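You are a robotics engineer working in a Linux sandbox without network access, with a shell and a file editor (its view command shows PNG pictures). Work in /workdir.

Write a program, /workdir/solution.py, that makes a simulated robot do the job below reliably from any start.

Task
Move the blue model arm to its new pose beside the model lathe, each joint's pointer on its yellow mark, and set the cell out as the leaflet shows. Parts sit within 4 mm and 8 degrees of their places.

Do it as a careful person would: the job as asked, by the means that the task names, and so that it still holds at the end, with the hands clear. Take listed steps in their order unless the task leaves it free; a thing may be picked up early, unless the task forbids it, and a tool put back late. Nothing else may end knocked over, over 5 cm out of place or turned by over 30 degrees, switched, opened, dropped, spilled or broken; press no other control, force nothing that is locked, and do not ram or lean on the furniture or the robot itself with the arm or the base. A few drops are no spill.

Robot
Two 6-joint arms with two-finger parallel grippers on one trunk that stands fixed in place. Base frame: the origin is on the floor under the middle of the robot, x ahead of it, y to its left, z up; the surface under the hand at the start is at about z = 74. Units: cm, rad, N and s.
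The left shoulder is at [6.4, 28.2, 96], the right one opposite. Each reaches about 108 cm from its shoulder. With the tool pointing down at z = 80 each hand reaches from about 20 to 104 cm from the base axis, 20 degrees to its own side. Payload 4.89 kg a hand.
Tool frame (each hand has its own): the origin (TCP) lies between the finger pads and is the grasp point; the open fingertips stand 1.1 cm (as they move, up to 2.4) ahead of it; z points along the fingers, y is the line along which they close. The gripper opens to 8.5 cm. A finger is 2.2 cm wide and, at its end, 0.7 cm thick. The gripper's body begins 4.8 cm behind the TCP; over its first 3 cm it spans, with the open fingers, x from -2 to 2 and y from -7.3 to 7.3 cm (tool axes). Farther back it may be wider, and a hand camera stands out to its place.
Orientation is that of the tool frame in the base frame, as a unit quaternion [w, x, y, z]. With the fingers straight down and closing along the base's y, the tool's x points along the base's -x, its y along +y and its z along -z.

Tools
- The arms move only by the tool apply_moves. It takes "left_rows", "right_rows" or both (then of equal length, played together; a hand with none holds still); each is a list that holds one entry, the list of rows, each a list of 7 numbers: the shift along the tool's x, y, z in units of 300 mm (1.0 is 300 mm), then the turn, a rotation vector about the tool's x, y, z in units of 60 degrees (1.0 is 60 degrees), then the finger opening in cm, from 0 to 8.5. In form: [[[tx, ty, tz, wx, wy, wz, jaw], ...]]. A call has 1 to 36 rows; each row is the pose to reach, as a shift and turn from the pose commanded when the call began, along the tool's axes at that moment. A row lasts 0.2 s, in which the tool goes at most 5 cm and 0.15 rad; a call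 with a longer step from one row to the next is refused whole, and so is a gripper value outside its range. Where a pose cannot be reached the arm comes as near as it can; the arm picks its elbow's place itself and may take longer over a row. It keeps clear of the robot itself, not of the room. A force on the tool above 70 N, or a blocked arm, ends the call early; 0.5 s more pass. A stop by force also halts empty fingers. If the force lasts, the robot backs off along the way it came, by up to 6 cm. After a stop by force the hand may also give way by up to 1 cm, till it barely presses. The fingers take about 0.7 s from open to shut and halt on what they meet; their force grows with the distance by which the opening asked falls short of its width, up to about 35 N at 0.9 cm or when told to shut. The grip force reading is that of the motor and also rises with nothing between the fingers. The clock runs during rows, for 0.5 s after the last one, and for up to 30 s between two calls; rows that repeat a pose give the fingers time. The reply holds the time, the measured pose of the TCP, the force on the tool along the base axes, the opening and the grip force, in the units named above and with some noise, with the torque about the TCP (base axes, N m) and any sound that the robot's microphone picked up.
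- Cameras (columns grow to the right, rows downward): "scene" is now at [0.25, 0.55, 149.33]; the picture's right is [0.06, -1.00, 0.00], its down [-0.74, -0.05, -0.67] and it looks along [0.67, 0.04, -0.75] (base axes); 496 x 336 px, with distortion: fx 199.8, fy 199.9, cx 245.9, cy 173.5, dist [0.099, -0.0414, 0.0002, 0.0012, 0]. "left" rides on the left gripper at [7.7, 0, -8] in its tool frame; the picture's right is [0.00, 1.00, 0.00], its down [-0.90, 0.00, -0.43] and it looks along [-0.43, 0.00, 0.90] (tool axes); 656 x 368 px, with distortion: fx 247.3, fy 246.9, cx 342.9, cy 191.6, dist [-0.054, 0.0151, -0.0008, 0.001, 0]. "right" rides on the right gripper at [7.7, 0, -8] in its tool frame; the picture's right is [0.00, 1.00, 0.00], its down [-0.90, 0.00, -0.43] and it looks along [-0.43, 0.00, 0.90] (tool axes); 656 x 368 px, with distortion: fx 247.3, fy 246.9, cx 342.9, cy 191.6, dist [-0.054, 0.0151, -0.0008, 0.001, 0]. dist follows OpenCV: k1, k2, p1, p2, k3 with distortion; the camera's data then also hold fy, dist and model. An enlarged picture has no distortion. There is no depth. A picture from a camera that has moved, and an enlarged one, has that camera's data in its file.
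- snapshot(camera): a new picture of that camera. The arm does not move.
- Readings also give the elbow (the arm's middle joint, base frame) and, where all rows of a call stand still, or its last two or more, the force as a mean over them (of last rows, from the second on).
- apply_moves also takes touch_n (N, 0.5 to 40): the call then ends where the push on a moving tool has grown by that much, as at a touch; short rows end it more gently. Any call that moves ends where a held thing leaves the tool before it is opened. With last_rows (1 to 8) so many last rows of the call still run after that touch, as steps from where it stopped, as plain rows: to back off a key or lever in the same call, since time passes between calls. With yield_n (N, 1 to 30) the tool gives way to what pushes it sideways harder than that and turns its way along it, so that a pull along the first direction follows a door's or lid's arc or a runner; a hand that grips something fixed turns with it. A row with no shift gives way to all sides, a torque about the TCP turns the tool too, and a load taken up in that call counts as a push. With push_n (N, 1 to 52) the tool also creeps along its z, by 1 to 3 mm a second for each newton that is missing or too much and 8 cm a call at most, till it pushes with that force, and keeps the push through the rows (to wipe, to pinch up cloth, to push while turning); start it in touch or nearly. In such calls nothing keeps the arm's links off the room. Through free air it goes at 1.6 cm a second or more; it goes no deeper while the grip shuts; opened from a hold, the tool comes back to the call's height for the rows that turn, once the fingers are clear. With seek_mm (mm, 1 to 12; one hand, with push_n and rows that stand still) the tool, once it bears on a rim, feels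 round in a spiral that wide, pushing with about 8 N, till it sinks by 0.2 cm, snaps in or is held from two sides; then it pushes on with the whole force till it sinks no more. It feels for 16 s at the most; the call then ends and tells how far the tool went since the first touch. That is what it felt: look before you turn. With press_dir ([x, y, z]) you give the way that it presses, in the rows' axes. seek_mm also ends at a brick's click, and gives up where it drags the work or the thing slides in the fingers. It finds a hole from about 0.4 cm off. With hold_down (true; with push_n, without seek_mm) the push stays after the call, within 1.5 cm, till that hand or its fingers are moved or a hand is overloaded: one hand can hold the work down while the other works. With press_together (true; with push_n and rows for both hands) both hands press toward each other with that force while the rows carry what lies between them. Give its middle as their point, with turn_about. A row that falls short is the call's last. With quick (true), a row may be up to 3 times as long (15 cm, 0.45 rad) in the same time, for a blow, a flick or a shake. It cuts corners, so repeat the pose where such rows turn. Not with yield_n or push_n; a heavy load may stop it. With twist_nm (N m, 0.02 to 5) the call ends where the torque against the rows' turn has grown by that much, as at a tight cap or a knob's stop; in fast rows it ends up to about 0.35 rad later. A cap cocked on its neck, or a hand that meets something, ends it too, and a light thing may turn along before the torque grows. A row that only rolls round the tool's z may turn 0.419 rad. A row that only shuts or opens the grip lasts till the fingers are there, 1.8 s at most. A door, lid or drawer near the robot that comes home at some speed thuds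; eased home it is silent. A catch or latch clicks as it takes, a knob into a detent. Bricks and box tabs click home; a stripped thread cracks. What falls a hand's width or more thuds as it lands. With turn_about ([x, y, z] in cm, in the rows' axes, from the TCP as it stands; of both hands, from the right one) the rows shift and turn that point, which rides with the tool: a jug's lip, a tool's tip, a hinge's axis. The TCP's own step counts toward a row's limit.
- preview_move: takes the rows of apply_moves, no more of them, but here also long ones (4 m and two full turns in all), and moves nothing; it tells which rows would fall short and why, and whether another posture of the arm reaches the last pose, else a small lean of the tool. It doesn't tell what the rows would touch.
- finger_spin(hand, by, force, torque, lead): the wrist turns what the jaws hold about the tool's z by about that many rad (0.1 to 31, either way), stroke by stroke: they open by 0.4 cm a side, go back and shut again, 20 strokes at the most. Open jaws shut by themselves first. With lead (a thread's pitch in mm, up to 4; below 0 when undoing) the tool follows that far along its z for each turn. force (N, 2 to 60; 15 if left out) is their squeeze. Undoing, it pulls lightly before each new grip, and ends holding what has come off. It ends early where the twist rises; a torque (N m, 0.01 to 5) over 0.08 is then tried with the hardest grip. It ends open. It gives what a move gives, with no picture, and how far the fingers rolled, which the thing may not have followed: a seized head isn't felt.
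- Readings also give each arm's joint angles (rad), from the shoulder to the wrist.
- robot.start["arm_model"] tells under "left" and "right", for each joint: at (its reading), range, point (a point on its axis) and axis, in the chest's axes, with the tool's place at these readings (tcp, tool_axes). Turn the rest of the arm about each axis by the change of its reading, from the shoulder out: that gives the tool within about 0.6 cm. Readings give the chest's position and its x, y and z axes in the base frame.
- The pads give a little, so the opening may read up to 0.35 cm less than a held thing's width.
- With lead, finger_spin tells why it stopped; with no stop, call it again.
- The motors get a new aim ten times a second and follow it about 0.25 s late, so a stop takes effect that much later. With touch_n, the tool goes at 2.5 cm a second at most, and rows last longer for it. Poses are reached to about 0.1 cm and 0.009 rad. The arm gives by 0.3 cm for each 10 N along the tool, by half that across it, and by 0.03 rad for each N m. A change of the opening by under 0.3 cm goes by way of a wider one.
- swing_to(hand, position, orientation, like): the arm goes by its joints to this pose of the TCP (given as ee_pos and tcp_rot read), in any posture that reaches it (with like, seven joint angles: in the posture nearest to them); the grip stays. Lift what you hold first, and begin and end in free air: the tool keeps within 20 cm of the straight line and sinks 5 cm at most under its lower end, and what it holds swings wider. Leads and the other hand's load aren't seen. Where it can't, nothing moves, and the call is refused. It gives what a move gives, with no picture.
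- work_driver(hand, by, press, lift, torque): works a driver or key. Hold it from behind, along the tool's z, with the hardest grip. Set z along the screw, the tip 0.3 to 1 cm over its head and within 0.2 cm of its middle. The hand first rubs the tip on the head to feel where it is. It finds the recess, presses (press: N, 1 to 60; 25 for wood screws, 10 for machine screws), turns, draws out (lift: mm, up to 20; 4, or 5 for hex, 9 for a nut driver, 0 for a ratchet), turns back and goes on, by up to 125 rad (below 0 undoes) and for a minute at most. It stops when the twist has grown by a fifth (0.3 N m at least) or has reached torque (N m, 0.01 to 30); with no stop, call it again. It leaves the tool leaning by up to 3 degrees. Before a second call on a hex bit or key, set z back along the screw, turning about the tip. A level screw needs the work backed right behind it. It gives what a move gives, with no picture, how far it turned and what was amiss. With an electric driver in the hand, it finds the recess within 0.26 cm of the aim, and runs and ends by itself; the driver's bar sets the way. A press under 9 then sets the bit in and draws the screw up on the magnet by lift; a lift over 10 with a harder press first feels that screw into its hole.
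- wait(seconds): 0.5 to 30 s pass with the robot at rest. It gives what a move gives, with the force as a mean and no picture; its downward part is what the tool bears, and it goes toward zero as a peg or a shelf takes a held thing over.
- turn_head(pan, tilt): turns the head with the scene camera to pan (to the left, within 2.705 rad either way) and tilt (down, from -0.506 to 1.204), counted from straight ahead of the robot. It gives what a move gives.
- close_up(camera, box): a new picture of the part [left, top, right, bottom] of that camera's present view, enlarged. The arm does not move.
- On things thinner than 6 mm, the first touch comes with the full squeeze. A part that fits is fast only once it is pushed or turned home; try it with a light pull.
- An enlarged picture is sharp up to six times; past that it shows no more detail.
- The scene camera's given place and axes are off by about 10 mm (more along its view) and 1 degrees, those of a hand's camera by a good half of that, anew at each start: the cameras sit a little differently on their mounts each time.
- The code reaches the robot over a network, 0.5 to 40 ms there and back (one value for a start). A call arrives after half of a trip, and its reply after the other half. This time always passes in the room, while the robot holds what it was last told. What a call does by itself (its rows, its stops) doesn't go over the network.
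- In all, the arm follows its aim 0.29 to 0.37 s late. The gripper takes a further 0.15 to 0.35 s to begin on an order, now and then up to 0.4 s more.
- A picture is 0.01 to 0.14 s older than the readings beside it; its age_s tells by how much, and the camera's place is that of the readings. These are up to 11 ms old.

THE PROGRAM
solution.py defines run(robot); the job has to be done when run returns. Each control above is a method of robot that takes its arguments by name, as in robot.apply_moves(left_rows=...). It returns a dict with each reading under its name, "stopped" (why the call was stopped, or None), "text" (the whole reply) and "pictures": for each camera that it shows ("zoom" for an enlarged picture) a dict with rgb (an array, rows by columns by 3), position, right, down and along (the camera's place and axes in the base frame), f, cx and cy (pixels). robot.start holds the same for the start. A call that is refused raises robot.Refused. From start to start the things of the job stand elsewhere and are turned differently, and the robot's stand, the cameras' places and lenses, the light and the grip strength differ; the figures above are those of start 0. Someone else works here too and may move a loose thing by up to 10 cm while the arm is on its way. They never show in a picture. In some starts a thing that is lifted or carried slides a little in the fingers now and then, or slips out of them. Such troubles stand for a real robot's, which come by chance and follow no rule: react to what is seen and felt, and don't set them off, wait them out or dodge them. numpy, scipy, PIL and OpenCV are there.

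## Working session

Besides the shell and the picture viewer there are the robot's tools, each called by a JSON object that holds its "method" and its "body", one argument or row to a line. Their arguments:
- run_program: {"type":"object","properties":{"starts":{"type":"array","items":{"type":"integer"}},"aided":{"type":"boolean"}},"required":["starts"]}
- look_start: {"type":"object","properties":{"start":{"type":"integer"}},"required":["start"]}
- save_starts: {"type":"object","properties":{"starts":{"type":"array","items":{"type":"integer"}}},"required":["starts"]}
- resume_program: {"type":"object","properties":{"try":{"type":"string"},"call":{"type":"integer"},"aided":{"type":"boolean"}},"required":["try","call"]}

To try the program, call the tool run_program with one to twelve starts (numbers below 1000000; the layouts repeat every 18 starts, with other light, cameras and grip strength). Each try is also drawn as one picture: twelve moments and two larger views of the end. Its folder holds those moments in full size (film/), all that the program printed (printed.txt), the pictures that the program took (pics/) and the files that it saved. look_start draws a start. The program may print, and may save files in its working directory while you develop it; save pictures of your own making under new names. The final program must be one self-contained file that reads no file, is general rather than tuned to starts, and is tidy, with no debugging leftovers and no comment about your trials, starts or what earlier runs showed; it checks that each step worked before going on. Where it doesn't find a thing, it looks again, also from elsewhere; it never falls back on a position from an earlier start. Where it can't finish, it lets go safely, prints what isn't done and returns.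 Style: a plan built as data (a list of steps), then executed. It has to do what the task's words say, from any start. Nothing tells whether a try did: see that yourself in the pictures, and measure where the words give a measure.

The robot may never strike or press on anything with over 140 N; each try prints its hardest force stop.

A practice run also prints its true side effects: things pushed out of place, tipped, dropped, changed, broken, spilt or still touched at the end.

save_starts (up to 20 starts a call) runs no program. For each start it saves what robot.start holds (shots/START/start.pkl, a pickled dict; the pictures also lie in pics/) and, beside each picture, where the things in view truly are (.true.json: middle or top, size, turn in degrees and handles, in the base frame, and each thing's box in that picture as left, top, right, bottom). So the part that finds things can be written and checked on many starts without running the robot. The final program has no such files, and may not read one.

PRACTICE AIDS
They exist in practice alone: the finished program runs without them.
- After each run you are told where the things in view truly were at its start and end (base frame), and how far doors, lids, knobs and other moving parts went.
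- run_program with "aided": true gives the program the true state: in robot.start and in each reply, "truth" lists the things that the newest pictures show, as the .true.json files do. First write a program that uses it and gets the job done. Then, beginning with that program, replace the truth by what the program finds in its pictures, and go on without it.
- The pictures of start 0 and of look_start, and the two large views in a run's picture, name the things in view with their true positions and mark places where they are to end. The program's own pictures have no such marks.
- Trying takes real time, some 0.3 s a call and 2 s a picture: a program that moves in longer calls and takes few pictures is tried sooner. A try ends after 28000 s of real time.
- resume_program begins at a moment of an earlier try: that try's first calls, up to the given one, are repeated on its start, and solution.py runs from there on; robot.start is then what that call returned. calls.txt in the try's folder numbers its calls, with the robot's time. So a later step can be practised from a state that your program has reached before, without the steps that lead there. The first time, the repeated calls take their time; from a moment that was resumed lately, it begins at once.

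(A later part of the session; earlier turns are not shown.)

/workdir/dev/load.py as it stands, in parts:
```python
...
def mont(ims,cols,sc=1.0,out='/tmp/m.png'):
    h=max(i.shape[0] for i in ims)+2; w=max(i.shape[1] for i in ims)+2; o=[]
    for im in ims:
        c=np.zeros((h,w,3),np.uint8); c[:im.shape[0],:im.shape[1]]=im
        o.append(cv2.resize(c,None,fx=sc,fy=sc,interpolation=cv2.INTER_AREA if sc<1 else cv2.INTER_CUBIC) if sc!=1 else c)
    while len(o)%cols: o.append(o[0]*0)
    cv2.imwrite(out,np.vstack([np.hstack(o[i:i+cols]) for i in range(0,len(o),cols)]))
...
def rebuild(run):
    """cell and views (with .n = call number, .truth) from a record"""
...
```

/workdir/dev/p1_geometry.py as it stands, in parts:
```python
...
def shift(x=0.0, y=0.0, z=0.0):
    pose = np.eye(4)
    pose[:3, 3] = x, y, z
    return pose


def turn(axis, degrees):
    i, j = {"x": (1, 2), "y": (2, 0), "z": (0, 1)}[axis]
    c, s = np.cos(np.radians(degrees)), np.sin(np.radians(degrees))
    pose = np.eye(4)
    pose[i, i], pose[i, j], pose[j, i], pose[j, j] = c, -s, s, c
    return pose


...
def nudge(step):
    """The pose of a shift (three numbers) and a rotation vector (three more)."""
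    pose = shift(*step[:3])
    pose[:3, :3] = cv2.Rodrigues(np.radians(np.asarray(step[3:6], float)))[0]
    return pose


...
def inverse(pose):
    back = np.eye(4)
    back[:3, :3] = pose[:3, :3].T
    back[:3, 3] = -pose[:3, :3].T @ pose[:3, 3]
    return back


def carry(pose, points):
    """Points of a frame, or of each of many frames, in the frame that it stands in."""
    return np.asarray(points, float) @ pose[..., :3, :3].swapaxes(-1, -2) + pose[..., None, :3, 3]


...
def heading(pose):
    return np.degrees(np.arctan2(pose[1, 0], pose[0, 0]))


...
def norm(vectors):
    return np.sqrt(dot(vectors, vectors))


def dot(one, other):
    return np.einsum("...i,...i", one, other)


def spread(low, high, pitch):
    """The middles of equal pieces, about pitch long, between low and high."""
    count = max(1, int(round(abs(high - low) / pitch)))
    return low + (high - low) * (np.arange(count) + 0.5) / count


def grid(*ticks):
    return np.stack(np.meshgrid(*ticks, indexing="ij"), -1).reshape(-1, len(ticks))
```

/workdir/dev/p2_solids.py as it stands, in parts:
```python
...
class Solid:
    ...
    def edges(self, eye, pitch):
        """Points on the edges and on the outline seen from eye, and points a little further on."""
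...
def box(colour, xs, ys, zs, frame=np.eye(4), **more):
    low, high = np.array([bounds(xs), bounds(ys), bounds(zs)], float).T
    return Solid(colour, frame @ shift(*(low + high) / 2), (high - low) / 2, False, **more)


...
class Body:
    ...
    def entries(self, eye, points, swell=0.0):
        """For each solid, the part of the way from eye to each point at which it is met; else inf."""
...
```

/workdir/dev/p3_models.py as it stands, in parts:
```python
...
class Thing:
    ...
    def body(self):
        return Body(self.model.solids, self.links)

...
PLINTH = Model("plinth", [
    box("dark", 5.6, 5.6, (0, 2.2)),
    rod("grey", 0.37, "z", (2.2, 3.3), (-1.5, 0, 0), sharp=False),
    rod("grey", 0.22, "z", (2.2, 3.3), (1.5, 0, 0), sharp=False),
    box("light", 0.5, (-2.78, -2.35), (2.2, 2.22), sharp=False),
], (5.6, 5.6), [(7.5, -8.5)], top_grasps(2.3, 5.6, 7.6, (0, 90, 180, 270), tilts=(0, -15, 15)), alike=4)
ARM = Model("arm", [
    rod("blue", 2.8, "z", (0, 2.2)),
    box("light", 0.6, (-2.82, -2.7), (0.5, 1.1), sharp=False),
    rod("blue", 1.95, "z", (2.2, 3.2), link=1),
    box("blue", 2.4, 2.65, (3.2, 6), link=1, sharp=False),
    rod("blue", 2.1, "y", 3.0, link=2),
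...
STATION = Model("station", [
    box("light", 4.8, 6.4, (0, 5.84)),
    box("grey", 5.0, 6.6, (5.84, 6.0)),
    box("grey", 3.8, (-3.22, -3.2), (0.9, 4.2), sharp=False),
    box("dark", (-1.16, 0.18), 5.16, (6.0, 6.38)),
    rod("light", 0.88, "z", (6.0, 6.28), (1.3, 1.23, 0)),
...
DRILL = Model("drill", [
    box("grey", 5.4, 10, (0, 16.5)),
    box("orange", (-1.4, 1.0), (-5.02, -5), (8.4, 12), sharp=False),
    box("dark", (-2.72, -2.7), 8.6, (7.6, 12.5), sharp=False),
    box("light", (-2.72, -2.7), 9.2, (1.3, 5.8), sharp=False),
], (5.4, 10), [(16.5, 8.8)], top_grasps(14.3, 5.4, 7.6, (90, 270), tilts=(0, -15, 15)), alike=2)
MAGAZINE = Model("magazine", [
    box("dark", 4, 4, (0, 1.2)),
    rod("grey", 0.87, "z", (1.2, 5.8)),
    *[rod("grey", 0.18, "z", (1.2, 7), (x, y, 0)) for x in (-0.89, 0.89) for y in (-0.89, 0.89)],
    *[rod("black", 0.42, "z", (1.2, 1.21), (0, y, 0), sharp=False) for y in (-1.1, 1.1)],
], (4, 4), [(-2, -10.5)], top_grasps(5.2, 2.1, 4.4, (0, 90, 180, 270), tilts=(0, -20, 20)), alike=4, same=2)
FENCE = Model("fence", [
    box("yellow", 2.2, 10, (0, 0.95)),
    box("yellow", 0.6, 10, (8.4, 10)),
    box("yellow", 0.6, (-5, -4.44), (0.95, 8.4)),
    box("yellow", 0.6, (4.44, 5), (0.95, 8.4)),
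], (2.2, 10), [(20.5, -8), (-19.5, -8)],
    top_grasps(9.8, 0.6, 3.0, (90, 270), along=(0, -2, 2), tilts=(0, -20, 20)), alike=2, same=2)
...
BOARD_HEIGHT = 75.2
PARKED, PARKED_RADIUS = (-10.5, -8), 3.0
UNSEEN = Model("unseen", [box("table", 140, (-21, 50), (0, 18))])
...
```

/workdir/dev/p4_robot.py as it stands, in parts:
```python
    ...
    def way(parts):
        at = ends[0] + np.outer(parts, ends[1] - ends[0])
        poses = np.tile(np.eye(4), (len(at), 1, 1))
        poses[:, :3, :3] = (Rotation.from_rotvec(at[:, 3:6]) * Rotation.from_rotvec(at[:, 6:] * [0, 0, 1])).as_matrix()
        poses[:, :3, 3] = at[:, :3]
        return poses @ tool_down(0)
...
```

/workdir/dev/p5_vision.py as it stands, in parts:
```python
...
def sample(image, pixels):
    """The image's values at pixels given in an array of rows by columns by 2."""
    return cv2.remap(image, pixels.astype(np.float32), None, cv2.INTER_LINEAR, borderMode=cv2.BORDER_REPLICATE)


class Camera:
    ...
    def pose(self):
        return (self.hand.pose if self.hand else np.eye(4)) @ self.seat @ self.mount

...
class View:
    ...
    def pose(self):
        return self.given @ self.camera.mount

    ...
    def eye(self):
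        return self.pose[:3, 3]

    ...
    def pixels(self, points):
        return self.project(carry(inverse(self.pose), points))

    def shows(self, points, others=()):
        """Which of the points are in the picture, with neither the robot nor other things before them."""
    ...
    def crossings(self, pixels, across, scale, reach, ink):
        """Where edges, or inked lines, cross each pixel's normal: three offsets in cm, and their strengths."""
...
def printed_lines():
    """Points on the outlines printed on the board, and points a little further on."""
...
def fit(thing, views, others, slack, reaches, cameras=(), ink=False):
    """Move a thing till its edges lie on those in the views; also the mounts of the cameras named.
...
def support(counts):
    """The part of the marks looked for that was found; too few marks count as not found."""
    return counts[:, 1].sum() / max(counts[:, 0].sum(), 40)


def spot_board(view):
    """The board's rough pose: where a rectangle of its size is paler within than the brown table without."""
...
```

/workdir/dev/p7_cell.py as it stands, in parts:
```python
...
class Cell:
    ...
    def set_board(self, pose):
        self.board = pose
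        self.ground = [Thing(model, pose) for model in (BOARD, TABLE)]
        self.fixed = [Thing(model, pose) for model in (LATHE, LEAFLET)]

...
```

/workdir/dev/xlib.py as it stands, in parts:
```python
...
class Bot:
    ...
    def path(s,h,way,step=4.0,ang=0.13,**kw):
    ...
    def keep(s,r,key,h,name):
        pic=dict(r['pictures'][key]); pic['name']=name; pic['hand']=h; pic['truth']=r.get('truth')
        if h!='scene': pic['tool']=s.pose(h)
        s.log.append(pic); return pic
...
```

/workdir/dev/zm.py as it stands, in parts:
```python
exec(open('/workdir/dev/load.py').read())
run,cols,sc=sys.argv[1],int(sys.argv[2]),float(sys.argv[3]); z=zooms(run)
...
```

{"method": "run_program", "body": {
  "starts": [19,20,21,24,25,27,29,30,32,35],
  "aided": true
}}

```text
start 19: the program ran to its end; ended at 88 s after 35 calls; force stops 0; side effects: none; picture: runs/013_start19/film.png
truly, at the start (base frame, cm): model plinth middle [70.6, -31.9, 75.6], turned 64.0 degrees; model station middle [66.0, -41.1, 77.9], turned 14.0 degrees; model drilling machine middle [76.9, -43.0, 82.2], turned 65.0 degrees; model magazine middle [52.0, 26.8, 77.5], turned -142.0 degrees; model fence middle [75.0, 24.8, 79.0], turned -119.0 degrees; model fence middle [62.8, 28.9, 79.0], turned -117.0 degrees; blue model arm middle [58.5, 6.0, 76.3], turned -49.0 degrees; model upper arm middle [56.3, 8.5, 86.9], turned to -30.0 degrees (shut -60.0, open 75.0); model forearm middle [57.7, 6.9, 87.9], turned to 60.0 degrees (shut -75.0, open 60.0); model wrist middle [61.5, 2.6, 84.0], turned to 15.0 degrees (shut -90.0, open 90.0); model turret middle [58.5, 6.0, 80.3], turned to 0.0 degrees (shut -165.0, open 165.0)
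truly, at the end (base frame, cm): model plinth middle [70.6, -31.9, 75.6], turned 64.0 degrees; model station middle [66.0, -41.1, 77.9], turned 14.0 degrees; model drilling machine middle [76.9, -43.0, 82.2], turned 65.0 degrees; model magazine middle [52.0, 26.8, 77.5], turned -142.0 degrees; model fence middle [75.0, 24.8, 79.0], turned -119.0 degrees; model fence middle [62.8, 28.9, 79.0], turned -117.0 degrees; blue model arm middle [58.5, 6.0, 76.3], turned -49.0 degrees
truly, parts that move: model upper arm turns from -60 (shut) to 75 (open) degrees: -30 at the start, -30 to -30 on the way, -30 at the end; model forearm turns from -75 (shut) to 60 (open) degrees: 60 at the start, 60 to 60 on the way, 60 at the end; model wrist turns from -90 (shut) to 90 (open) degrees: 15 at the start, 15 to 15 on the way, 15 at the end; model turret turns from -165 (shut) to 165 (open) degrees: 0 at the start, 0 to 0 on the way, 0 at the end

start 20: the program ran to its end; ended at 90 s after 35 calls; force stops 0; side effects: none; picture: runs/013_start20/film.png
truly, at the start (base frame, cm): model plinth middle [73.5, -37.5, 75.6], turned 132.0 degrees; model station middle [61.2, -47.4, 77.9], turned 22.0 degrees; model drilling machine middle [89.0, -46.3, 82.2], turned 41.0 degrees; model magazine middle [90.1, 21.2, 77.5], turned -66.0 degrees; model fence middle [80.7, 17.5, 79.0], turned -109.0 degrees; model fence middle [70.4, 30.9, 79.0], turned -106.0 degrees; blue model arm middle [71.0, -5.8, 76.3], turned 117.0 degrees; model upper arm middle [72.5, -8.7, 86.9], turned to -30.0 degrees (shut -60.0, open 75.0); model forearm middle [71.5, -6.8, 87.9], turned to 60.0 degrees (shut -75.0, open 60.0)
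truly, at the end (base frame, cm): model plinth middle [73.5, -37.5, 75.6], turned 132.0 degrees; model station middle [61.2, -47.4, 77.9], turned 22.0 degrees; model drilling machine middle [89.0, -46.3, 82.2], turned 41.0 degrees; model magazine middle [90.1, 21.2, 77.5], turned -66.0 degrees; model fence middle [80.7, 17.5, 79.0], turned -109.0 degrees; model fence middle [70.4, 30.9, 79.0], turned -106.0 degrees; blue model arm middle [71.0, -5.8, 76.3], turned 117.0 degrees
truly, parts that move: model upper arm turns from -60 (shut) to 75 (open) degrees: -30 at the start, -30 to -30 on the way, -30 at the end; model forearm turns from -75 (shut) to 60 (open) degrees: 60 at the start, 60 to 60 on the way, 60 at the end; model wrist turns from -90 (shut) to 90 (open) degrees: 15 at the start, 15 to 15 on the way, 15 at the end; model turret turns from -165 (shut) to 165 (open) degrees: 0 at the start, 0 to 0 on the way, 0 at the end

start 21: the program ran to its end; ended at 87 s after 35 calls; force stops 0; side effects: none; picture: runs/013_start21/film.png
truly, at the start (base frame, cm): model plinth middle [56.3, -18.6, 75.6], turned -24.0 degrees; model station middle [62.0, -29.7, 77.9], turned -102.0 degrees; model drilling machine middle [73.0, -24.3, 82.2], turned 16.0 degrees; model magazine middle [50.9, 44.2, 77.5], turned 36.0 degrees; model fence middle [55.4, 37.4, 79.0], turned -95.0 degrees; model fence middle [73.4, 48.6, 79.0], turned -58.0 degrees; blue model arm middle [78.1, 37.7, 75.1], turned -146.0 degrees; model wrist middle [74.5, 35.2, 82.9], turned to 15.3 degrees (shut -90.0, open 90.0); model forearm middle [79.3, 38.4, 86.7], turned to 60.0 degrees (shut -75.0, open 60.0); model upper arm middle [81.0, 39.6, 85.6], turned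 to -32.0 degrees (shut -60.0, open 75.0); model turret middle [78.1, 37.7, 79.1], turned to -0.0 degrees (shut -165.0, open 165.0)
truly, at the end (base frame, cm): model plinth middle [56.3, -18.6, 75.6], turned -24.0 degrees; model station middle [62.0, -29.7, 77.9], turned -102.0 degrees; model drilling machine middle [73.0, -24.3, 82.2], turned 16.0 degrees; model magazine middle [50.9, 44.2, 77.5], turned 36.0 degrees; model fence middle [55.4, 37.4, 79.0], turned -95.0 degrees; model fence middle [73.4, 48.6, 79.0], turned -58.0 degrees; blue model arm middle [78.1, 37.7, 75.1], turned -146.0 degrees
truly, parts that move: model wrist turns from -90 (shut) to 90 (open) degrees: 15.3 at the start, 15.3 to 15.3 on the way, 15.3 at the end; model forearm turns from -75 (shut) to 60 (open) degrees: 60 at the start, 60 to 60 on the way, 60 at the end; model upper arm turns from -60 (shut) to 75 (open) degrees: -32 at the start, -32 to -32 on the way, -32 at the end; model turret turns from -165 (shut) to 165 (open) degrees: -0 at the start, -0 to -0 on the way, -0 at the end

start 24: the program ran to its end; ended at 83 s after 35 calls; force stops 0; side effects: none; picture: runs/013_start24/film.png
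truly, at the start (base frame, cm): model plinth middle [45.5, -46.1, 75.6], turned -91.0 degrees; model station middle [75.5, -41.8, 77.9], turned 66.0 degrees; model drilling machine middle [72.0, -33.0, 82.2], turned 91.0 degrees; model magazine middle [50.0, 30.3, 77.5], turned -140.0 degrees; model fence middle [57.2, 24.0, 79.0], turned -87.0 degrees; model fence middle [67.2, 32.5, 79.0], turned -94.0 degrees; blue model arm middle [41.5, 5.5, 75.7], turned 80.0 degrees; model forearm middle [38.6, 4.2, 86.9], turned to 60.0 degrees (shut -75.0, open 60.0); model upper arm middle [38.4, 2.1, 85.8], turned to -31.3 degrees (shut -60.0, open 75.0); model wrist middle [40.5, 9.9, 83.5], turned to 15.0 degrees (shut -90.0, open 90.0); model turret middle [40.6, 5.5, 79.6], turned to -0.2 degrees (shut -165.0, open 165.0)
truly, at the end (base frame, cm): model plinth middle [45.5, -46.1, 75.6], turned -91.0 degrees; model station middle [75.5, -41.8, 77.9], turned 66.0 degrees; model drilling machine middle [72.0, -33.0, 82.2], turned 91.0 degrees; model magazine middle [50.0, 30.3, 77.5], turned -140.0 degrees; model fence middle [57.2, 24.0, 79.0], turned -87.0 degrees; model fence middle [67.2, 32.5, 79.0], turned -94.0 degrees; blue model arm middle [41.5, 5.5, 75.7], turned 80.0 degrees
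truly, parts that move: model forearm turns from -75 (shut) to 60 (open) degrees: 60 at the start, 60 to 60 on the way, 60 at the end; model upper arm turns from -60 (shut) to 75 (open) degrees: -31.3 at the start, -31.3 to -31.3 on the way, -31.3 at the end; model wrist turns from -90 (shut) to 90 (open) degrees: 15 at the start, 15 to 15 on the way, 15 at the end; model turret turns from -165 (shut) to 165 (open) degrees: -0.2 at the start, -0.2 to -0.2 on the way, -0.2 at the end

start 25: the program ran to its end; ended at 89 s after 35 calls; force stops 0; side effects: none; picture: runs/013_start25/film.png
truly, at the start (base frame, cm): model plinth middle [74.6, -37.1, 75.6], turned 171.0 degrees; model station middle [66.6, -49.0, 77.9], turned -123.0 degrees; model drilling machine middle [88.0, -39.2, 82.2], turned 91.0 degrees; model magazine middle [84.1, 24.9, 77.5], turned -29.0 degrees; model fence middle [66.6, 20.7, 79.0], turned -97.0 degrees; model fence middle [83.0, 33.6, 79.0], turned -63.0 degrees; blue model arm middle [61.5, 30.5, 75.1], turned 89.0 degrees; model forearm middle [61.5, 29.1, 86.7], turned to 60.0 degrees (shut -75.0, open 60.0); model upper arm middle [61.5, 27.0, 85.6], turned to -32.0 degrees (shut -60.0, open 75.0); model wrist middle [61.6, 34.9, 82.9], turned to 15.3 degrees (shut -90.0, open 90.0); model turret middle [61.5, 30.5, 79.1], turned to -0.0 degrees (shut -165.0, open 165.0)
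truly, at the end (base frame, cm): model plinth middle [74.6, -37.1, 75.6], turned 171.0 degrees; model station middle [66.6, -49.0, 77.9], turned -123.0 degrees; model drilling machine middle [88.0, -39.2, 82.2], turned 91.0 degrees; model magazine middle [84.1, 24.9, 77.5], turned -29.0 degrees; model fence middle [66.6, 20.7, 79.0], turned -97.0 degrees; model fence middle [83.0, 33.6, 79.0], turned -63.0 degrees; blue model arm middle [61.5, 30.5, 75.1], turned 89.0 degrees; model forearm middle [61.5, 29.1, 86.7], turned to 60.0 degrees (shut -75.0, open 60.0); model wrist middle [61.6, 34.9, 82.9], turned to 15.3 degrees (shut -90.0, open 90.0); model upper arm middle [61.5, 27.0, 85.6], turned to -32.0 degrees (shut -60.0, open 75.0); model turret middle [61.5, 30.5, 79.1], turned to -0.0 degrees (shut -165.0, open 165.0)
truly, parts that move: model forearm turns from -75 (shut) to 60 (open) degrees: 60 at the start, 60 to 60 on the way, 60 at the end; model upper arm turns from -60 (shut) to 75 (open) degrees: -32 at the start, -32 to -32 on the way, -32 at the end; model wrist turns from -90 (shut) to 90 (open) degrees: 15.3 at the start, 15.3 to 15.3 on the way, 15.3 at the end; model turret turns from -165 (shut) to 165 (open) degrees: -0 at the start, -0 to -0 on the way, -0 at the end

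start 27: the program ran to its end; ended at 88 s after 35 calls; force stops 0; side effects: none; picture: runs/013_start27/film.png
truly, at the start (base frame, cm): model plinth middle [63.2, -40.3, 75.6], turned 147.0 degrees; model station middle [64.3, -24.3, 77.9], turned -148.0 degrees; model drilling machine middle [78.2, -25.6, 82.2], turned 101.0 degrees; model magazine middle [53.8, 32.9, 77.5], turned -97.0 degrees; model fence middle [64.5, 35.3, 79.0], turned -77.0 degrees; model fence middle [64.7, 46.0, 79.0], turned -119.0 degrees; blue model arm middle [60.2, -2.1, 76.3], turned -129.0 degrees; model forearm middle [60.9, -1.2, 87.9], turned to 60.0 degrees (shut -75.0, open 60.0); model upper arm middle [62.2, 0.4, 86.9], turned to -30.0 degrees (shut -60.0, open 75.0); model wrist middle [57.3, -5.7, 84.0], turned to 15.0 degrees (shut -90.0, open 90.0); model turret middle [60.2, -2.1, 80.3], turned to 0.0 degrees (shut -165.0, open 165.0)
truly, at the end (base frame, cm): model plinth middle [63.2, -40.3, 75.6], turned 147.0 degrees; model station middle [64.3, -24.3, 77.9], turned -148.0 degrees; model drilling machine middle [78.2, -25.6, 82.2], turned 101.0 degrees; model magazine middle [53.8, 32.9, 77.5], turned -97.0 degrees; model fence middle [64.5, 35.3, 79.0], turned -77.0 degrees; model fence middle [64.7, 46.0, 79.0], turned -119.0 degrees; blue model arm middle [60.2, -2.1, 76.3], turned -129.0 degrees
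truly, parts that move: model forearm turns from -75 (shut) to 60 (open) degrees: 60 at the start, 60 to 60 on the way, 60 at the end; model upper arm turns from -60 (shut) to 75 (open) degrees: -30 at the start, -30 to -30 on the way, -30 at the end; model wrist turns from -90 (shut) to 90 (open) degrees: 15 at the start, 15 to 15 on the way, 15 at the end; model turret turns from -165 (shut) to 165 (open) degrees: 0 at the start, 0 to 0 on the way, 0 at the end

start 29: the program ran to its end; ended at 87 s after 35 calls; force stops 0; side effects: none; picture: runs/013_start29/film.png
truly, at the start (base frame, cm): model plinth middle [53.6, -32.1, 75.6], turned 73.0 degrees; model station middle [56.4, -22.1, 77.9], turned -84.0 degrees; model drilling machine middle [81.5, -22.5, 82.2], turned -116.0 degrees; model magazine middle [69.5, 52.0, 77.5], turned 43.0 degrees; model fence middle [61.8, 38.3, 79.0], turned -86.0 degrees; model fence middle [56.2, 47.6, 79.0], turned -97.0 degrees; blue model arm middle [61.0, 5.9, 76.3], turned -88.0 degrees; model upper arm middle [60.9, 9.2, 86.9], turned to -30.0 degrees (shut -60.0, open 75.0); model forearm middle [61.0, 7.1, 87.9], turned to 60.0 degrees (shut -75.0, open 60.0); model wrist middle [61.2, 1.4, 84.0], turned to 15.0 degrees (shut -90.0, open 90.0); model turret middle [61.0, 5.9, 80.3], turned to 0.0 degrees (shut -165.0, open 165.0)
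truly, at the end (base frame, cm): model plinth middle [53.6, -32.1, 75.6], turned 73.0 degrees; model station middle [56.4, -22.1, 77.9], turned -84.0 degrees; model drilling machine middle [81.5, -22.5, 82.2], turned -116.0 degrees; model magazine middle [69.5, 52.0, 77.5], turned 43.0 degrees; model fence middle [61.8, 38.3, 79.0], turned -86.0 degrees; model fence middle [56.2, 47.6, 79.0], turned -97.0 degrees; blue model arm middle [61.0, 5.9, 76.3], turned -88.0 degrees
truly, parts that move: model upper arm turns from -60 (shut) to 75 (open) degrees: -30 at the start, -30 to -30 on the way, -30 at the end; model forearm turns from -75 (shut) to 60 (open) degrees: 60 at the start, 60 to 60 on the way, 60 at the end; model wrist turns from -90 (shut) to 90 (open) degrees: 15 at the start, 15 to 15 on the way, 15 at the end; model turret turns from -165 (shut) to 165 (open) degrees: 0 at the start, 0 to 0 on the way, 0 at the end

start 30: the program ran to its end; ended at 88 s after 35 calls; force stops 0; side effects: none; picture: runs/013_start30/film.png
truly, at the start (base frame, cm): model plinth middle [69.8, -35.0, 75.6], turned -22.0 degrees; model station middle [54.8, -35.0, 77.9], turned -71.0 degrees; model drilling machine middle [81.7, -36.8, 82.2], turned 137.0 degrees; model magazine middle [61.2, 24.6, 77.5], turned 17.0 degrees; model fence middle [82.6, 23.3, 79.0], turned -92.0 degrees; model fence middle [58.8, 34.8, 79.0], turned -107.0 degrees; blue model arm middle [51.2, 5.0, 75.1], turned -67.0 degrees; model forearm middle [50.7, 6.3, 86.7], turned to 60.0 degrees (shut -75.0, open 60.0); model upper arm middle [49.9, 8.2, 85.6], turned to -31.9 degrees (shut -60.0, open 75.0); model wrist middle [52.9, 0.9, 82.9], turned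 to 15.3 degrees (shut -90.0, open 90.0); model turret middle [51.2, 5.0, 79.1], turned to 0.0 degrees (shut -165.0, open 165.0)
truly, at the end (base frame, cm): model plinth middle [69.8, -35.0, 75.6], turned -22.0 degrees; model station middle [54.8, -35.0, 77.9], turned -71.0 degrees; model drilling machine middle [81.7, -36.8, 82.2], turned 137.0 degrees; model magazine middle [61.2, 24.6, 77.5], turned 17.0 degrees; model fence middle [82.6, 23.3, 79.0], turned -92.0 degrees; model fence middle [58.8, 34.8, 79.0], turned -107.0 degrees; blue model arm middle [51.2, 5.0, 75.1], turned -67.0 degrees
truly, parts that move: model forearm turns from -75 (shut) to 60 (open) degrees: 60 at the start, 60 to 60 on the way, 60 at the end; model upper arm turns from -60 (shut) to 75 (open) degrees: -31.9 at the start, -31.9 to -31.9 on the way, -31.9 at the end; model wrist turns from -90 (shut) to 90 (open) degrees: 15.3 at the start, 15.3 to 15.3 on the way, 15.3 at the end; model turret turns from -165 (shut) to 165 (open) degrees: 0 at the start, 0 to 0 on the way, 0 at the end

start 32: the program ran to its end; ended at 88 s after 35 calls; force stops 0; side effects: none; picture: runs/013_start32/film.png
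truly, at the start (base frame, cm): model plinth middle [64.5, -40.0, 75.6], turned -52.0 degrees; model station middle [69.9, -29.5, 77.9], turned -178.0 degrees; model drilling machine middle [81.5, -35.8, 82.2], turned -78.0 degrees; model magazine middle [75.9, 44.8, 77.5], turned -104.0 degrees; model fence middle [93.2, 29.2, 79.0], turned -125.0 degrees; model fence middle [78.7, 30.6, 79.0], turned -79.0 degrees; blue model arm middle [80.8, 12.9, 76.3], turned 85.0 degrees; model forearm middle [80.7, 11.8, 87.9], turned to 60.0 degrees (shut -75.0, open 60.0); model upper arm middle [80.6, 9.7, 86.9], turned to -30.0 degrees (shut -60.0, open 75.0); model wrist middle [81.2, 17.5, 84.0], turned to 15.0 degrees (shut -90.0, open 90.0); model turret middle [80.8, 12.9, 80.3], turned to 0.0 degrees (shut -165.0, open 165.0)
truly, at the end (base frame, cm): model plinth middle [64.5, -40.0, 75.6], turned -52.0 degrees; model station middle [69.9, -29.5, 77.9], turned -178.0 degrees; model drilling machine middle [81.5, -35.8, 82.2], turned -78.0 degrees; model magazine middle [75.9, 44.8, 77.5], turned -104.0 degrees; model fence middle [93.2, 29.2, 79.0], turned -125.0 degrees; model fence middle [78.7, 30.6, 79.0], turned -79.0 degrees; blue model arm middle [80.8, 12.9, 76.3], turned 85.0 degrees
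truly, parts that move: model forearm turns from -75 (shut) to 60 (open) degrees: 60 at the start, 60 to 60 on the way, 60 at the end; model upper arm turns from -60 (shut) to 75 (open) degrees: -30 at the start, -30 to -30 on the way, -30 at the end; model wrist turns from -90 (shut) to 90 (open) degrees: 15 at the start, 15 to 15 on the way, 15 at the end; model turret turns from -165 (shut) to 165 (open) degrees: 0 at the start, 0 to 0 on the way, 0 at the end

start 35: the program ran to its end; ended at 86 s after 35 calls; force stops 0; side effects: none; picture: runs/013_start35/film.png
truly, at the start (base frame, cm): model plinth middle [55.4, -34.7, 75.6], turned -123.0 degrees; model station middle [62.3, -24.0, 77.9], turned -155.0 degrees; model drilling machine middle [74.2, -36.2, 82.2], turned -164.0 degrees; model magazine middle [54.6, 37.0, 77.5], turned -85.0 degrees; model fence middle [72.7, 33.1, 79.0], turned -102.0 degrees; model fence middle [79.2, 38.5, 79.0], turned -83.0 degrees; blue model arm middle [65.5, 13.2, 76.3], turned 22.0 degrees; model forearm middle [64.4, 12.7, 87.9], turned to 60.0 degrees (shut -75.0, open 60.0); model upper arm middle [62.4, 11.9, 86.9], turned to -30.0 degrees (shut -60.0, open 75.0); model wrist middle [69.7, 14.9, 84.0], turned to 15.0 degrees (shut -90.0, open 90.0); model turret middle [65.5, 13.2, 80.3], turned to 0.0 degrees (shut -165.0, open 165.0)
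truly, at the end (base frame, cm): model plinth middle [55.4, -34.7, 75.6], turned -123.0 degrees; model station middle [62.3, -24.0, 77.9], turned -155.0 degrees; model drilling machine middle [74.2, -36.2, 82.2], turned -164.0 degrees; model magazine middle [54.6, 37.0, 77.5], turned -85.0 degrees; model fence middle [72.7, 33.1, 79.0], turned -102.0 degrees; model fence middle [79.2, 38.5, 79.0], turned -83.0 degrees; blue model arm middle [65.5, 13.2, 76.3], turned 22.0 degrees
truly, parts that move: model forearm turns from -75 (shut) to 60 (open) degrees: 60 at the start, 60 to 60 on the way, 60 at the end; model upper arm turns from -60 (shut) to 75 (open) degrees: -30 at the start, -30 to -30 on the way, -30 at the end; model wrist turns from -90 (shut) to 90 (open) degrees: 15 at the start, 15 to 15 on the way, 15 at the end; model turret turns from -165 (shut) to 165 (open) degrees: 0 at the start, 0 to 0 on the way, 0 at the end
```

```bash
cd /workdir
cat > /tmp/t6.py <<'E'
exec(open('/workdir/dev/load.py').read())
from scipy.optimize import least_squares
RUNS=[os.path.basename(p) for p in sorted(glob.glob('/workdir/runs/01[23]_*'))]
P=printed_lines(); 
# feature id per mark
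ids=[];k=0
for model in (PLINTH, STATION, DRILL, MAGAZINE, FENCE):
    for x,y in model.places:
        n=len(box("dark", model.foot[0] + 0.155, model.foot[1] + 0.155, 1e-3, shift(x, y)).edges(None,.3)[::2]); ids+=[k]*n; k+=1
ids=np.array(ids+[k]*(len(P)-len(ids)))
data=[]
for run in RUNS:
    cell,views=rebuild(run)
    cell.set_board(spot_board(views[0])); b,c=fit(cell.ground[0],views[:1],cell.fixed,[5,5,0,0,0,5],[3,1.5,.8]); cell.set_board(b.pose)
    cams=[cell.scene,*cell.cameras.values()]
    b,c=fit(b,views,cell.fixed,[5,5,0.1,0,0,3],[4,2.5,1.5,.8,.5],cams); cell.set_board(b.pose); s1=support(c)
    b,c=fit(b,views,cell.fixed,[5,5,0.1,0,0,3],[.5,.3,.2,.15],cams,True)
    print(run,b.pose[:3,3],round(heading(b.pose),2),s1.round(2),support(c).round(2),[tuple(v.size) for v in views[1:4]] if run==RUNS[-1] else '')
    obs=[]
    for v in views:
        W=carry(b.pose,P); ok=v.shows(W[:,0],cell.fixed)
        if ok.sum()<20: continue
        px=v.pixels(W[ok]); way=px[:,1]-px[:,0]; ac=way[:,::-1]*[-1,1]/norm(way)[:,None]; sc=v.focal/norm(W[ok,0]-v.eye)
        o,s=v.crossings(px[:,0],ac,sc,.3,True); j=np.argmin(np.abs(o)+9*(s<.3),1); r=np.arange(len(o)); o,s=o[r,j],s[r,j]; g=(s>.3)&(np.abs(o)<.28)
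        obs.append(dict(n=v.n,cam=cams.index(v.camera),given=v.given,f=v.focal,c=v.centre,idx=np.flatnonzero(ok)[g],px=(px[:,0]+ac*(o*sc)[:,None])[g],ac=ac[g],sc=sc[g]))
    data.append(dict(run=run,b=b.pose,m=[c.mount for c in cams],obs=obs))
pickle.dump((data,P,ids),open('/tmp/bundle.pkl','wb'))
E
python3 /tmp/t6.py
cat > /tmp/t7.py <<'E'
exec(open('/workdir/dev/load.py').read())
from scipy.optimize import least_squares
data,P,ids=pickle.load(open('/tmp/bundle.pkl','rb'))
cen=np.array([P[ids==k,0].mean(0) for k in range(7)]); half=np.array([np.abs(P[ids==k,0]-cen[k]).max(0) for k in range(7)])[:,:2]
def resid(d,x,g,split=False):
    G=g[:28].reshape(7,4); Q=P[:,0].copy(); Q[:,:2]+=G[ids,:2]+(P[:,0]-cen[ids])[:,:2]/half[ids]*G[ids,2:]
    out=[]
    for o in d['obs']:
        if o['cam']==0: continue
        i=o['cam']-1
        C=inverse(o['given']@d['m'][o['cam']]@nudge(x[6+6*i:]))@d['b']@nudge(x[:6]*[1,1,1,g[34],g[34],1])
        s=carry(C,Q[o['idx']]); u=o['f']*(1+g[28:30])*s[:,:2]/s[:,2:]+o['c']+g[30:32]+g[32:34]*o['f']/247
        out.append(dot(o['px']-u,o['ac'])/o['sc'])
    return out if split else np.concatenate(out)
def solve(freeg,tilt=0):
    g=np.zeros(35); g[34]=tilt; X=[np.zeros(18) for d in data]
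    for it in range(8):
        H=np.zeros((len(freeg),)*2); rhs=np.zeros(len(freeg)); keep=[]
        for d,x in zip(data,X):
            r=resid(d,x,g); w=1/(1+(r/0.04)**2)
            Jx=np.stack([(resid(d,x+e,g)-r)/1e-4 for e in np.eye(18)*1e-4],1); Jg=np.stack([(resid(d,x,g+np.eye(35)[k]*1e-4)-r)/1e-4 for k in freeg],1) if freeg else np.zeros((len(r),0))
            A=np.linalg.inv(Jx.T*w@Jx+1e-4*np.eye(18)); Bm=Jx.T*w@Jg; bx=Jx.T@(w*r)
            H+=Jg.T*w@Jg-Bm.T@A@Bm; rhs+=Jg.T@(w*r)-Bm.T@A@bx; keep.append((A,Bm,bx))
        dg=-np.linalg.solve(H+1e-3*np.eye(len(freeg)),rhs) if freeg else np.zeros(0); g[freeg]+=dg
        for x,(A,Bm,bx) in zip(X,keep): x-=A@(bx+Bm@dg)
    print('mad',[round(float(np.median(np.abs(resid(d,x,g))))*10,2) for d,x in zip(data,X)]); print(g[:28].reshape(7,4).round(2).tolist(),g[28:34])
    print(np.array([(d['b']@nudge(x[:6]))[:3,3] for d,x in zip(data,X)]).round(2).tolist())
    if tilt: print(np.array([x[3:5] for x in X]).round(2).tolist())
    return g,X
solve([]); solve(list(range(2,28))); solve(list(range(2,32))); solve(list(range(2,28)),1)
E
python3 /tmp/t7.py
```

```text
012_start0 [64.117  5.107 75.352] -89.98 0.82 0.73 
012_start5 [74.081 -9.948 75.237] -90.01 0.78 0.75 
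013_start19 [64.086 -4.915 75.24 ] -89.92 0.81 0.79 
013_start20 [ 73.967 -10.008  75.255] -89.94 0.84 0.79 
013_start21 [64.    10.016 75.265] -89.96 0.82 0.8 
013_start24 [58.987 -4.944 75.174] -89.96 0.79 0.76 
013_start25 [69.07  -5.054 75.258] -90.05 0.82 0.79 
013_start27 [63.974  4.821 75.124] -90.4 0.77 0.67 
013_start29 [59.022 10.093 75.212] -89.99 0.77 0.81 
013_start30 [69.014 -5.082 75.206] -90.05 0.85 0.77 
013_start32 [79.002 -0.124 75.276] -90.11 0.81 0.75 
013_start35 [69.131  5.056 75.245] -90.0 0.79 0.77 [(np.int64(656), np.int64(373)), (np.int64(656), np.int64(373)), (np.int64(656), np.int64(373))]
mad [0.34, 0.35, 0.27, 0.28, 0.28, 0.34, 0.27, 0.35, 0.26, 0.32, 0.43, 0.28]
[[0.0, 0.0, 0.0, 0.0], [0.0, 0.0, 0.0, 0.0], [0.0, 0.0, 0.0, 0.0], [0.0, 0.0, 0.0, 0.0], [0.0, 0.0, 0.0, 0.0], [0.0, 0.0, 0.0, 0.0], [0.0, 0.0, 0.0, 0.0]] [0. 0. 0. 0. 0. 0.]
[[64.11, 5.11, 75.45], [74.08, -9.95, 75.25], [64.08, -4.92, 75.26], [73.96, -10.02, 75.27], [63.99, 10.01, 75.31], [58.97, -4.95, 75.2], [69.07, -5.06, 75.29], [63.98, 4.82, 74.84], [59.01, 10.1, 75.29], [69.01, -5.09, 75.21], [78.98, -0.11, 75.32], [69.13, 5.05, 75.29]]
mad [0.28, 0.34, 0.29, 0.21, 0.27, 0.22, 0.29, 0.24, 0.29, 0.24, 0.35, 0.35]
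[[0.0, 0.0, -0.0, -0.0], [-0.0, -0.0, 0.01, -0.0], [0.0, 0.02, 0.01, -0.0], [-0.03, 0.01, -0.01, -0.0], [-0.01, 0.0, -0.01, -0.0], [0.14, 0.03, -0.0, -0.0], [-0.02, 0.02, 0.04, 0.03]] [0. 0. 0. 0. 0. 0.]
[[64.11, 5.11, 75.43], [74.07, -9.91, 75.29], [64.08, -4.91, 75.28], [73.96, -10.02, 75.26], [63.99, 10.01, 75.3], [58.96, -4.93, 75.21], [69.08, -5.04, 75.44], [63.97, 4.85, 74.9], [59.0, 10.12, 75.35], [68.99, -5.09, 75.21], [78.96, -0.05, 75.34], [69.15, 5.08, 75.42]]
mad [0.28, 0.34, 0.29, 0.23, 0.25, 0.2, 0.25, 0.23, 0.26, 0.2, 0.34, 0.34]
[[0.0, 0.0, -0.0, -0.0], [-0.0, -0.0, 0.01, -0.0], [-0.0, 0.01, 0.01, -0.0], [-0.03, 0.0, -0.01, -0.0], [-0.02, 0.01, -0.01, -0.0], [0.15, 0.02, -0.0, -0.0], [-0.02, 0.01, 0.03, 0.03]] [-0.002 -0.004 -0.12   0.101  0.     0.   ]
[[64.1, 5.12, 75.5], [74.07, -9.91, 75.31], [64.08, -4.9, 75.32], [73.95, -10.01, 75.32], [63.99, 10.01, 75.32], [58.96, -4.93, 75.24], [69.07, -5.04, 75.46], [63.98, 4.85, 74.87], [58.99, 10.12, 75.39], [68.98, -5.08, 75.25], [78.96, -0.04, 75.33], [69.14, 5.06, 75.47]]
mad [0.3, 0.35, 0.28, 0.19, 0.26, 0.21, 0.28, 0.22, 0.28, 0.24, 0.37, 0.34]
[[0.0, 0.0, -0.0, -0.0], [-0.0, -0.0, 0.01, -0.0], [-0.0, 0.02, 0.01, 0.0], [-0.03, 0.01, -0.01, -0.0], [-0.01, 0.0, -0.01, -0.0], [0.12, 0.03, 0.0, -0.0], [-0.03, 0.02, 0.04, 0.03]] [0. 0. 0. 0. 0. 0.]
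[[64.1, 5.11, 75.49], [74.07, -9.93, 75.29], [64.09, -4.9, 75.3], [73.95, -10.02, 75.27], [63.99, 10.01, 75.29], [58.96, -4.94, 75.2], [69.07, -5.05, 75.42], [63.98, 4.86, 74.87], [59.0, 10.11, 75.35], [68.99, -5.09, 75.2], [78.95, -0.06, 75.35], [69.14, 5.07, 75.44]]
[[0.12, 0.09], [0.02, 0.07], [0.01, 0.19], [0.08, -0.09], [-0.13, 0.03], [-0.02, -0.08], [-0.02, 0.01], [-0.16, -0.08], [-0.01, 0.06], [0.03, -0.06], [0.15, 0.0], [0.1, -0.0]]
```

```bash
cd /workdir
sed -i 's/(-19.5, -8)\]/(-19.37, -8)]/; s/PARKED_RADIUS = (-10.5, -8), 3.0/PARKED_RADIUS = (-10.5, -8), 3.03/' dev/p3_models.py
cat >> dev/load.py <<'E'
NAMES={'model plinth':PLINTH,'model station':STATION,'model drilling machine':DRILL,'model magazine':MAGAZINE,'model fence':FENCE,'blue model arm':ARM}
def truths(lists):
    seen={}; joints={}
    for L in lists:
        for t in L or []:
            if t['name'] in NAMES: seen[(t['name'],round(t['centre'][0]/3),round(t['centre'][1]/3)) if t['name']=='model fence' else t['name']]=t
            elif 'now' in t: joints[t['name']]=t['now']
    out=[]
    for t in seen.values():
        m=NAMES[t['name']]; T=shift(*t['centre'][:2],t['foot_top_z'][0])@turn('z',t['yaw'])
        if t['tilt']>3: T=shift(*t['centre'])@turn('y',-t['tilt'])@turn('z',t['yaw'])@shift(z=-t['size'][2]/2)
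        out.append(Thing(m,T,np.array([joints.get('model '+k,d) for k,d in zip(('turret','upper arm','forearm','wrist'),(0,-30,60,15))]) if m is ARM else (0,0,0,0)))
    return out
def calibrated(run):
    cell,views=rebuild(run); f=f'/tmp/cal_{run}.pkl'; cams=[cell.scene,*cell.cameras.values()]
    if not os.path.exists(f):
        cell.set_board(spot_board(views[0])); b,c=fit(cell.ground[0],views[:1],cell.fixed,[5,5,0,0,0,5],[3,1.5,.8]); cell.set_board(b.pose)
        b,c=fit(b,views[:18],cell.fixed,[5,5,0,0,0,3],[4,2.5,1.5,.8,.5],cams); cell.set_board(b.pose)
        b,c=fit(b,views[:18],cell.fixed,[5,5,0,0,0,3],[.5,.3,.2,.15],cams,True)
        pickle.dump((b.pose,[c.mount for c in cams]),open(f,'wb'))
    b,ms=pickle.load(open(f,'rb')); cell.set_board(b)
    for c,m in zip(cams,ms): c.mount=m
    return cell,views
RUNS=[os.path.basename(p) for p in sorted(glob.glob('/workdir/runs/01[23]_*'))]
E
cat > /tmp/t8.py <<'E'
exec(open('/workdir/dev/load.py').read())
S=[]
for ri,run in enumerate(RUNS):
    cell,views=calibrated(run); T=truths([v.truth for v in views]); W={}
    BP=carry(cell.board,grid(spread(-21,21,1),spread(-14,2,1),[0]))
    for v in views[1:]:
        ok=v.shows(BP,cell.fixed+T)
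        if ok.sum()>150: W.setdefault(v.camera.name,[]).append(np.median(sample(v.tone,v.pixels(BP[ok])[None])[0],0))
    if ri<3: print({k:np.array(w).round(2)[:,1].tolist() for k,w in W.items()})
    W={k:np.median(w,0) for k,w in W.items()}; print(run,len(T),{k:w.round(2).tolist() for k,w in W.items()})
    for v in views[1:]:
        px=grid(np.arange(4,v.size[0]-4,3),np.arange(4,v.size[1]-4,3)); rays=np.c_[(px-v.centre)/v.focal,np.ones(len(px))]*200; P=carry(v.pose,rays)
        things=T+cell.ground+cell.fixed; names=[(t.model.name,i,s.colour) for t in things for i,s in enumerate(t.model.solids)]
        E=np.vstack([t.body.entries(v.eye,P) for t in things]); k=E.argmin(0); d=E.min(0); hit=np.isfinite(d)
        Q=v.eye+(P-v.eye)*np.where(hit,d,1)[:,None]; ok=hit&v.shows(Q)
        L=carry(inverse(cell.board),Q); ok&=(np.abs(L[:,0])<58)&(L[:,1]>-19)&(L[:,1]<30)
        tone=v.tone[px[:,1],px[:,0]]-W[v.camera.name]
        for j in np.unique(k[ok]):
            m=np.flatnonzero(ok&(k==j)); m=m[::max(1,len(m)//150)]; S.append((names[j],ri,v.camera.name,tone[m]))
pickle.dump(S,open('/tmp/col.pkl','wb'))
E
python3 /tmp/t8.py
cat > /tmp/t9.py <<'E'
exec(open('/workdir/dev/load.py').read())
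S=pickle.load(open('/tmp/col.pkl','rb'))
F=np.array([[1,0,-1],[.5,-1,.5],[1/3,1/3,1/3]]).T
keys=sorted({s[0] for s in S}); ims=[]
for k in keys:
    x=np.vstack([s[3] for s in S if s[0]==k])@F
    if len(x)>1500:
        print(k,len(x),*[np.percentile(x[:,i],[10,50,90]).round(2) for i in range(3)])
        h=np.histogram2d(x[:,2],x[:,0],bins=(100,130),range=((-2,1),(-1.3,1.5)))[0][::-1]; im=np.repeat((np.sqrt(h/h.max())*255).astype(np.uint8)[...,None],3,2); im[33]|=60; im[:,60]|=60
        im=cv2.resize(im,None,fx=1.7,fy=1.7); cv2.putText(im,f'{k[0]} {k[1]} {k[2]}',(2,12),0,.42,(0,255,0),1); ims.append(im)
mont(ims,7)
E
python3 /tmp/t9.py
```

```text
{'left': [5.130000114440918, 5.090000152587891, 4.949999809265137, 5.0, 5.090000152587891, 5.019999980926514], 'right': [5.110000133514404, 5.03000020980835, 4.96999979019165, 5.079999923706055, 5.0, 4.929999828338623], 'scene': [5.050000190734863, 5.099999904632568, 5.150000095367432]}
012_start0 7 {'left': [5.090000152587891, 5.050000190734863, 5.0], 'right': [5.050000190734863, 5.010000228881836, 4.940000057220459], 'scene': [5.139999866485596, 5.099999904632568, 5.039999961853027]}
{'left': [5.199999809265137, 5.070000171661377, 5.059999942779541, 5.159999847412109, 5.110000133514404, 5.079999923706055], 'right': [4.980000019073486, 4.900000095367432, 4.869999885559082, 4.929999828338623, 4.869999885559082, 4.860000133514404], 'scene': [5.159999847412109, 5.190000057220459, 5.21999979019165]}
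012_start5 7 {'left': [5.099999904632568, 5.090000152587891, 5.019999980926514], 'right': [4.889999866485596, 4.889999866485596, 4.820000171661377], 'scene': [5.179999828338623, 5.190000057220459, 5.119999885559082]}
{'left': [5.019999980926514, 4.949999809265137, 4.920000076293945, 5.03000020980835, 4.829999923706055], 'right': [5.170000076293945, 5.039999961853027, 5.019999980926514, 5.21999979019165, 4.960000038146973], 'scene': [5.099999904632568, 5.139999866485596]}
013_start19 7 {'left': [4.949999809265137, 4.949999809265137, 4.889999866485596], 'right': [5.090000152587891, 5.039999961853027, 4.949999809265137], 'scene': [5.110000133514404, 5.119999885559082, 5.059999942779541]}
013_start20 7 {'left': [5.230000019073486, 5.179999828338623, 5.090000152587891], 'right': [5.230000019073486, 5.190000057220459, 5.110000133514404], 'scene': [5.239999771118164, 5.239999771118164, 5.179999828338623]}
013_start21 7 {'left': [5.139999866485596, 5.110000133514404, 5.010000228881836], 'right': [5.039999961853027, 4.960000038146973, 4.849999904632568], 'scene': [5.320000171661377, 5.239999771118164, 5.150000095367432]}
013_start24 7 {'left': [5.179999828338623, 5.150000095367432, 5.03000020980835], 'right': [5.170000076293945, 5.130000114440918, 5.019999980926514], 'scene': [5.190000057220459, 5.159999847412109, 5.059999942779541]}
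013_start25 7 {'left': [5.130000114440918, 5.159999847412109, 5.119999885559082], 'right': [5.110000133514404, 5.090000152587891, 5.010000228881836], 'scene': [5.269999980926514, 5.230000019073486, 5.159999847412109]}
013_start27 7 {'left': [5.059999942779541, 5.019999980926514, 4.920000076293945], 'right': [5.190000057220459, 5.119999885559082, 5.019999980926514], 'scene': [5.159999847412109, 5.130000114440918, 5.070000171661377]}
013_start29 7 {'left': [5.190000057220459, 5.159999847412109, 5.079999923706055], 'right': [5.110000133514404, 5.070000171661377, 4.96999979019165], 'scene': [5.119999885559082, 5.079999923706055, 5.010000228881836]}
013_start30 7 {'left': [5.159999847412109, 5.099999904632568, 4.960000038146973], 'right': [5.039999961853027, 4.989999771118164, 4.860000133514404], 'scene': [5.289999961853027, 5.269999980926514, 5.190000057220459]}
013_start32 7 {'left': [5.170000076293945, 5.150000095367432, 5.050000190734863], 'right': [5.119999885559082, 5.050000190734863, 4.960000038146973], 'scene': [5.269999980926514, 5.21999979019165, 5.119999885559082]}
013_start35 7 {'left': [5.320000171661377, 5.289999961853027, 5.179999828338623], 'right': [5.239999771118164, 5.199999809265137, 5.079999923706055], 'scene': [5.389999866485596, 5.369999885559082, 5.260000228881836]}
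('arm', 0, 'blue') 11827 [-0.87 -0.57 -0.18] [0.05 0.09 0.11] [-1.17 -0.83 -0.47]
('arm', 2, 'blue') 3592 [-1.04 -0.84 -0.47] [0.05 0.08 0.1 ] [-1.35 -1.06 -0.68]
('arm', 4, 'blue') 9210 [-0.96 -0.67 -0.3 ] [0.06 0.09 0.11] [-1.15 -0.84 -0.44]
('arm', 5, 'dark') 2955 [-0.51 -0.1   0.  ] [0.01 0.04 0.09] [-1.39 -1.08 -0.52]
('arm', 6, 'blue') 8433 [-1.04 -0.76 -0.47] [0.06 0.09 0.11] [-1.12 -0.9  -0.44]
('arm', 7, 'blue') 12010 [-0.99 -0.74 -0.2 ] [0.05 0.09 0.11] [-0.97 -0.54 -0.2 ]
('arm', 8, 'dark') 2438 [-0.51 -0.07  0.02] [0.01 0.04 0.09] [-1.44 -1.02 -0.35]
('arm', 9, 'blue') 12998 [-1.   -0.8  -0.53] [0.06 0.09 0.1 ] [-0.99 -0.57 -0.24]
('arm', 10, 'light') 5839 [-0.08 -0.01  0.02] [0.   0.01 0.03] [-0.49  0.11  0.33]
('arm', 11, 'blue') 7813 [-0.96 -0.69 -0.25] [0.06 0.09 0.11] [-0.96 -0.57 -0.23]
('arm', 13, 'blue') 1508 [-0.99 -0.8  -0.34] [0.06 0.08 0.11] [-1.04 -0.73 -0.35]
('arm', 14, 'dark') 2090 [-0.46 -0.07 -0.02] [0.02 0.04 0.08] [-1.37 -1.05 -0.53]
('arm', 15, 'grey') 1830 [-0.11 -0.05  0.01] [0.01 0.02 0.04] [-0.93 -0.36  0.08]
('board', 0, 'light') 31862 [-0.01  0.    0.02] [-0.    0.    0.01] [-0.29  0.01  0.14]
('drill', 0, 'grey') 15421 [-0.08 -0.03  0.05] [0.01 0.02 0.03] [-0.85 -0.56 -0.05]
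('drill', 2, 'dark') 3322 [-0.09 -0.07 -0.01] [-0.01  0.02  0.03] [-1.52 -0.96 -0.46]
('drill', 3, 'light') 2877 [0.01 0.06 0.18] [0.01 0.02 0.03] [-0.74 -0.47  0.11]
('fence', 0, 'yellow') 25437 [0.48 0.91 1.29] [-0.45 -0.28 -0.1 ] [-1.02 -0.46 -0.19]
('fence', 1, 'yellow') 16427 [0.46 1.04 1.54] [-0.55 -0.36 -0.05] [-0.79 -0.42 -0.01]
('fence', 2, 'yellow') 4360 [0.6  1.24 1.57] [-0.56 -0.4  -0.11] [-0.94 -0.67 -0.38]
('fence', 3, 'yellow') 3940 [0.45 1.04 1.46] [-0.5  -0.31 -0.06] [-1.08 -0.72 -0.34]
('lathe', 0, 'light') 27798 [-0.12  0.1   0.16] [-0.02 -0.01  0.03] [-1.19 -0.41 -0.12]
('lathe', 1, 'light') 23845 [0.03 0.1  0.18] [-0.02 -0.01  0.02] [-0.85 -0.27  0.19]
('lathe', 2, 'light') 20724 [-0.06  0.1   0.15] [-0.02 -0.01  0.02] [-0.94 -0.01  0.19]
('lathe', 3, 'grey') 20461 [-0.09 -0.02  0.12] [-0.02  0.01  0.03] [-1.12 -0.57 -0.01]
('leaflet', 0, 'table') 30918 [0.21 0.41 0.59] [-0.04 -0.01  0.04] [-1.18 -0.76 -0.21]
('leaflet', 1, 'light') 15415 [-0.01  0.04  0.4 ] [-0.02  0.01  0.01] [-0.75 -0.08  0.09]
('magazine', 0, 'dark') 5980 [-0.2  -0.13  0.12] [0.03 0.05 0.06] [-1.32 -0.8  -0.56]
('magazine', 1, 'grey') 3065 [-0.05  0.    0.11] [0.02 0.02 0.04] [-1.09 -0.61 -0.1 ]
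('plinth', 0, 'dark') 15974 [-0.22 -0.16 -0.03] [0.04 0.05 0.07] [-1.29 -0.66 -0.49]
('station', 0, 'light') 8598 [-0.02  0.04  0.13] [0.01 0.01 0.03] [-0.72 -0.34  0.24]
('station', 1, 'grey') 9734 [-0.08 -0.07  0.01] [0.02 0.02 0.03] [-0.43 -0.17 -0.01]
('station', 2, 'grey') 1522 [-0.06 -0.01  0.05] [0.01 0.02 0.03] [-0.9  -0.68 -0.47]
('station', 3, 'dark') 3716 [-0.09 -0.06 -0.04] [0.02 0.03 0.04] [-1.   -0.81 -0.57]
('table', 0, 'table') 31237 [0.22 0.3  0.36] [0.02 0.04 0.05] [-0.73 -0.51 -0.3 ]
```

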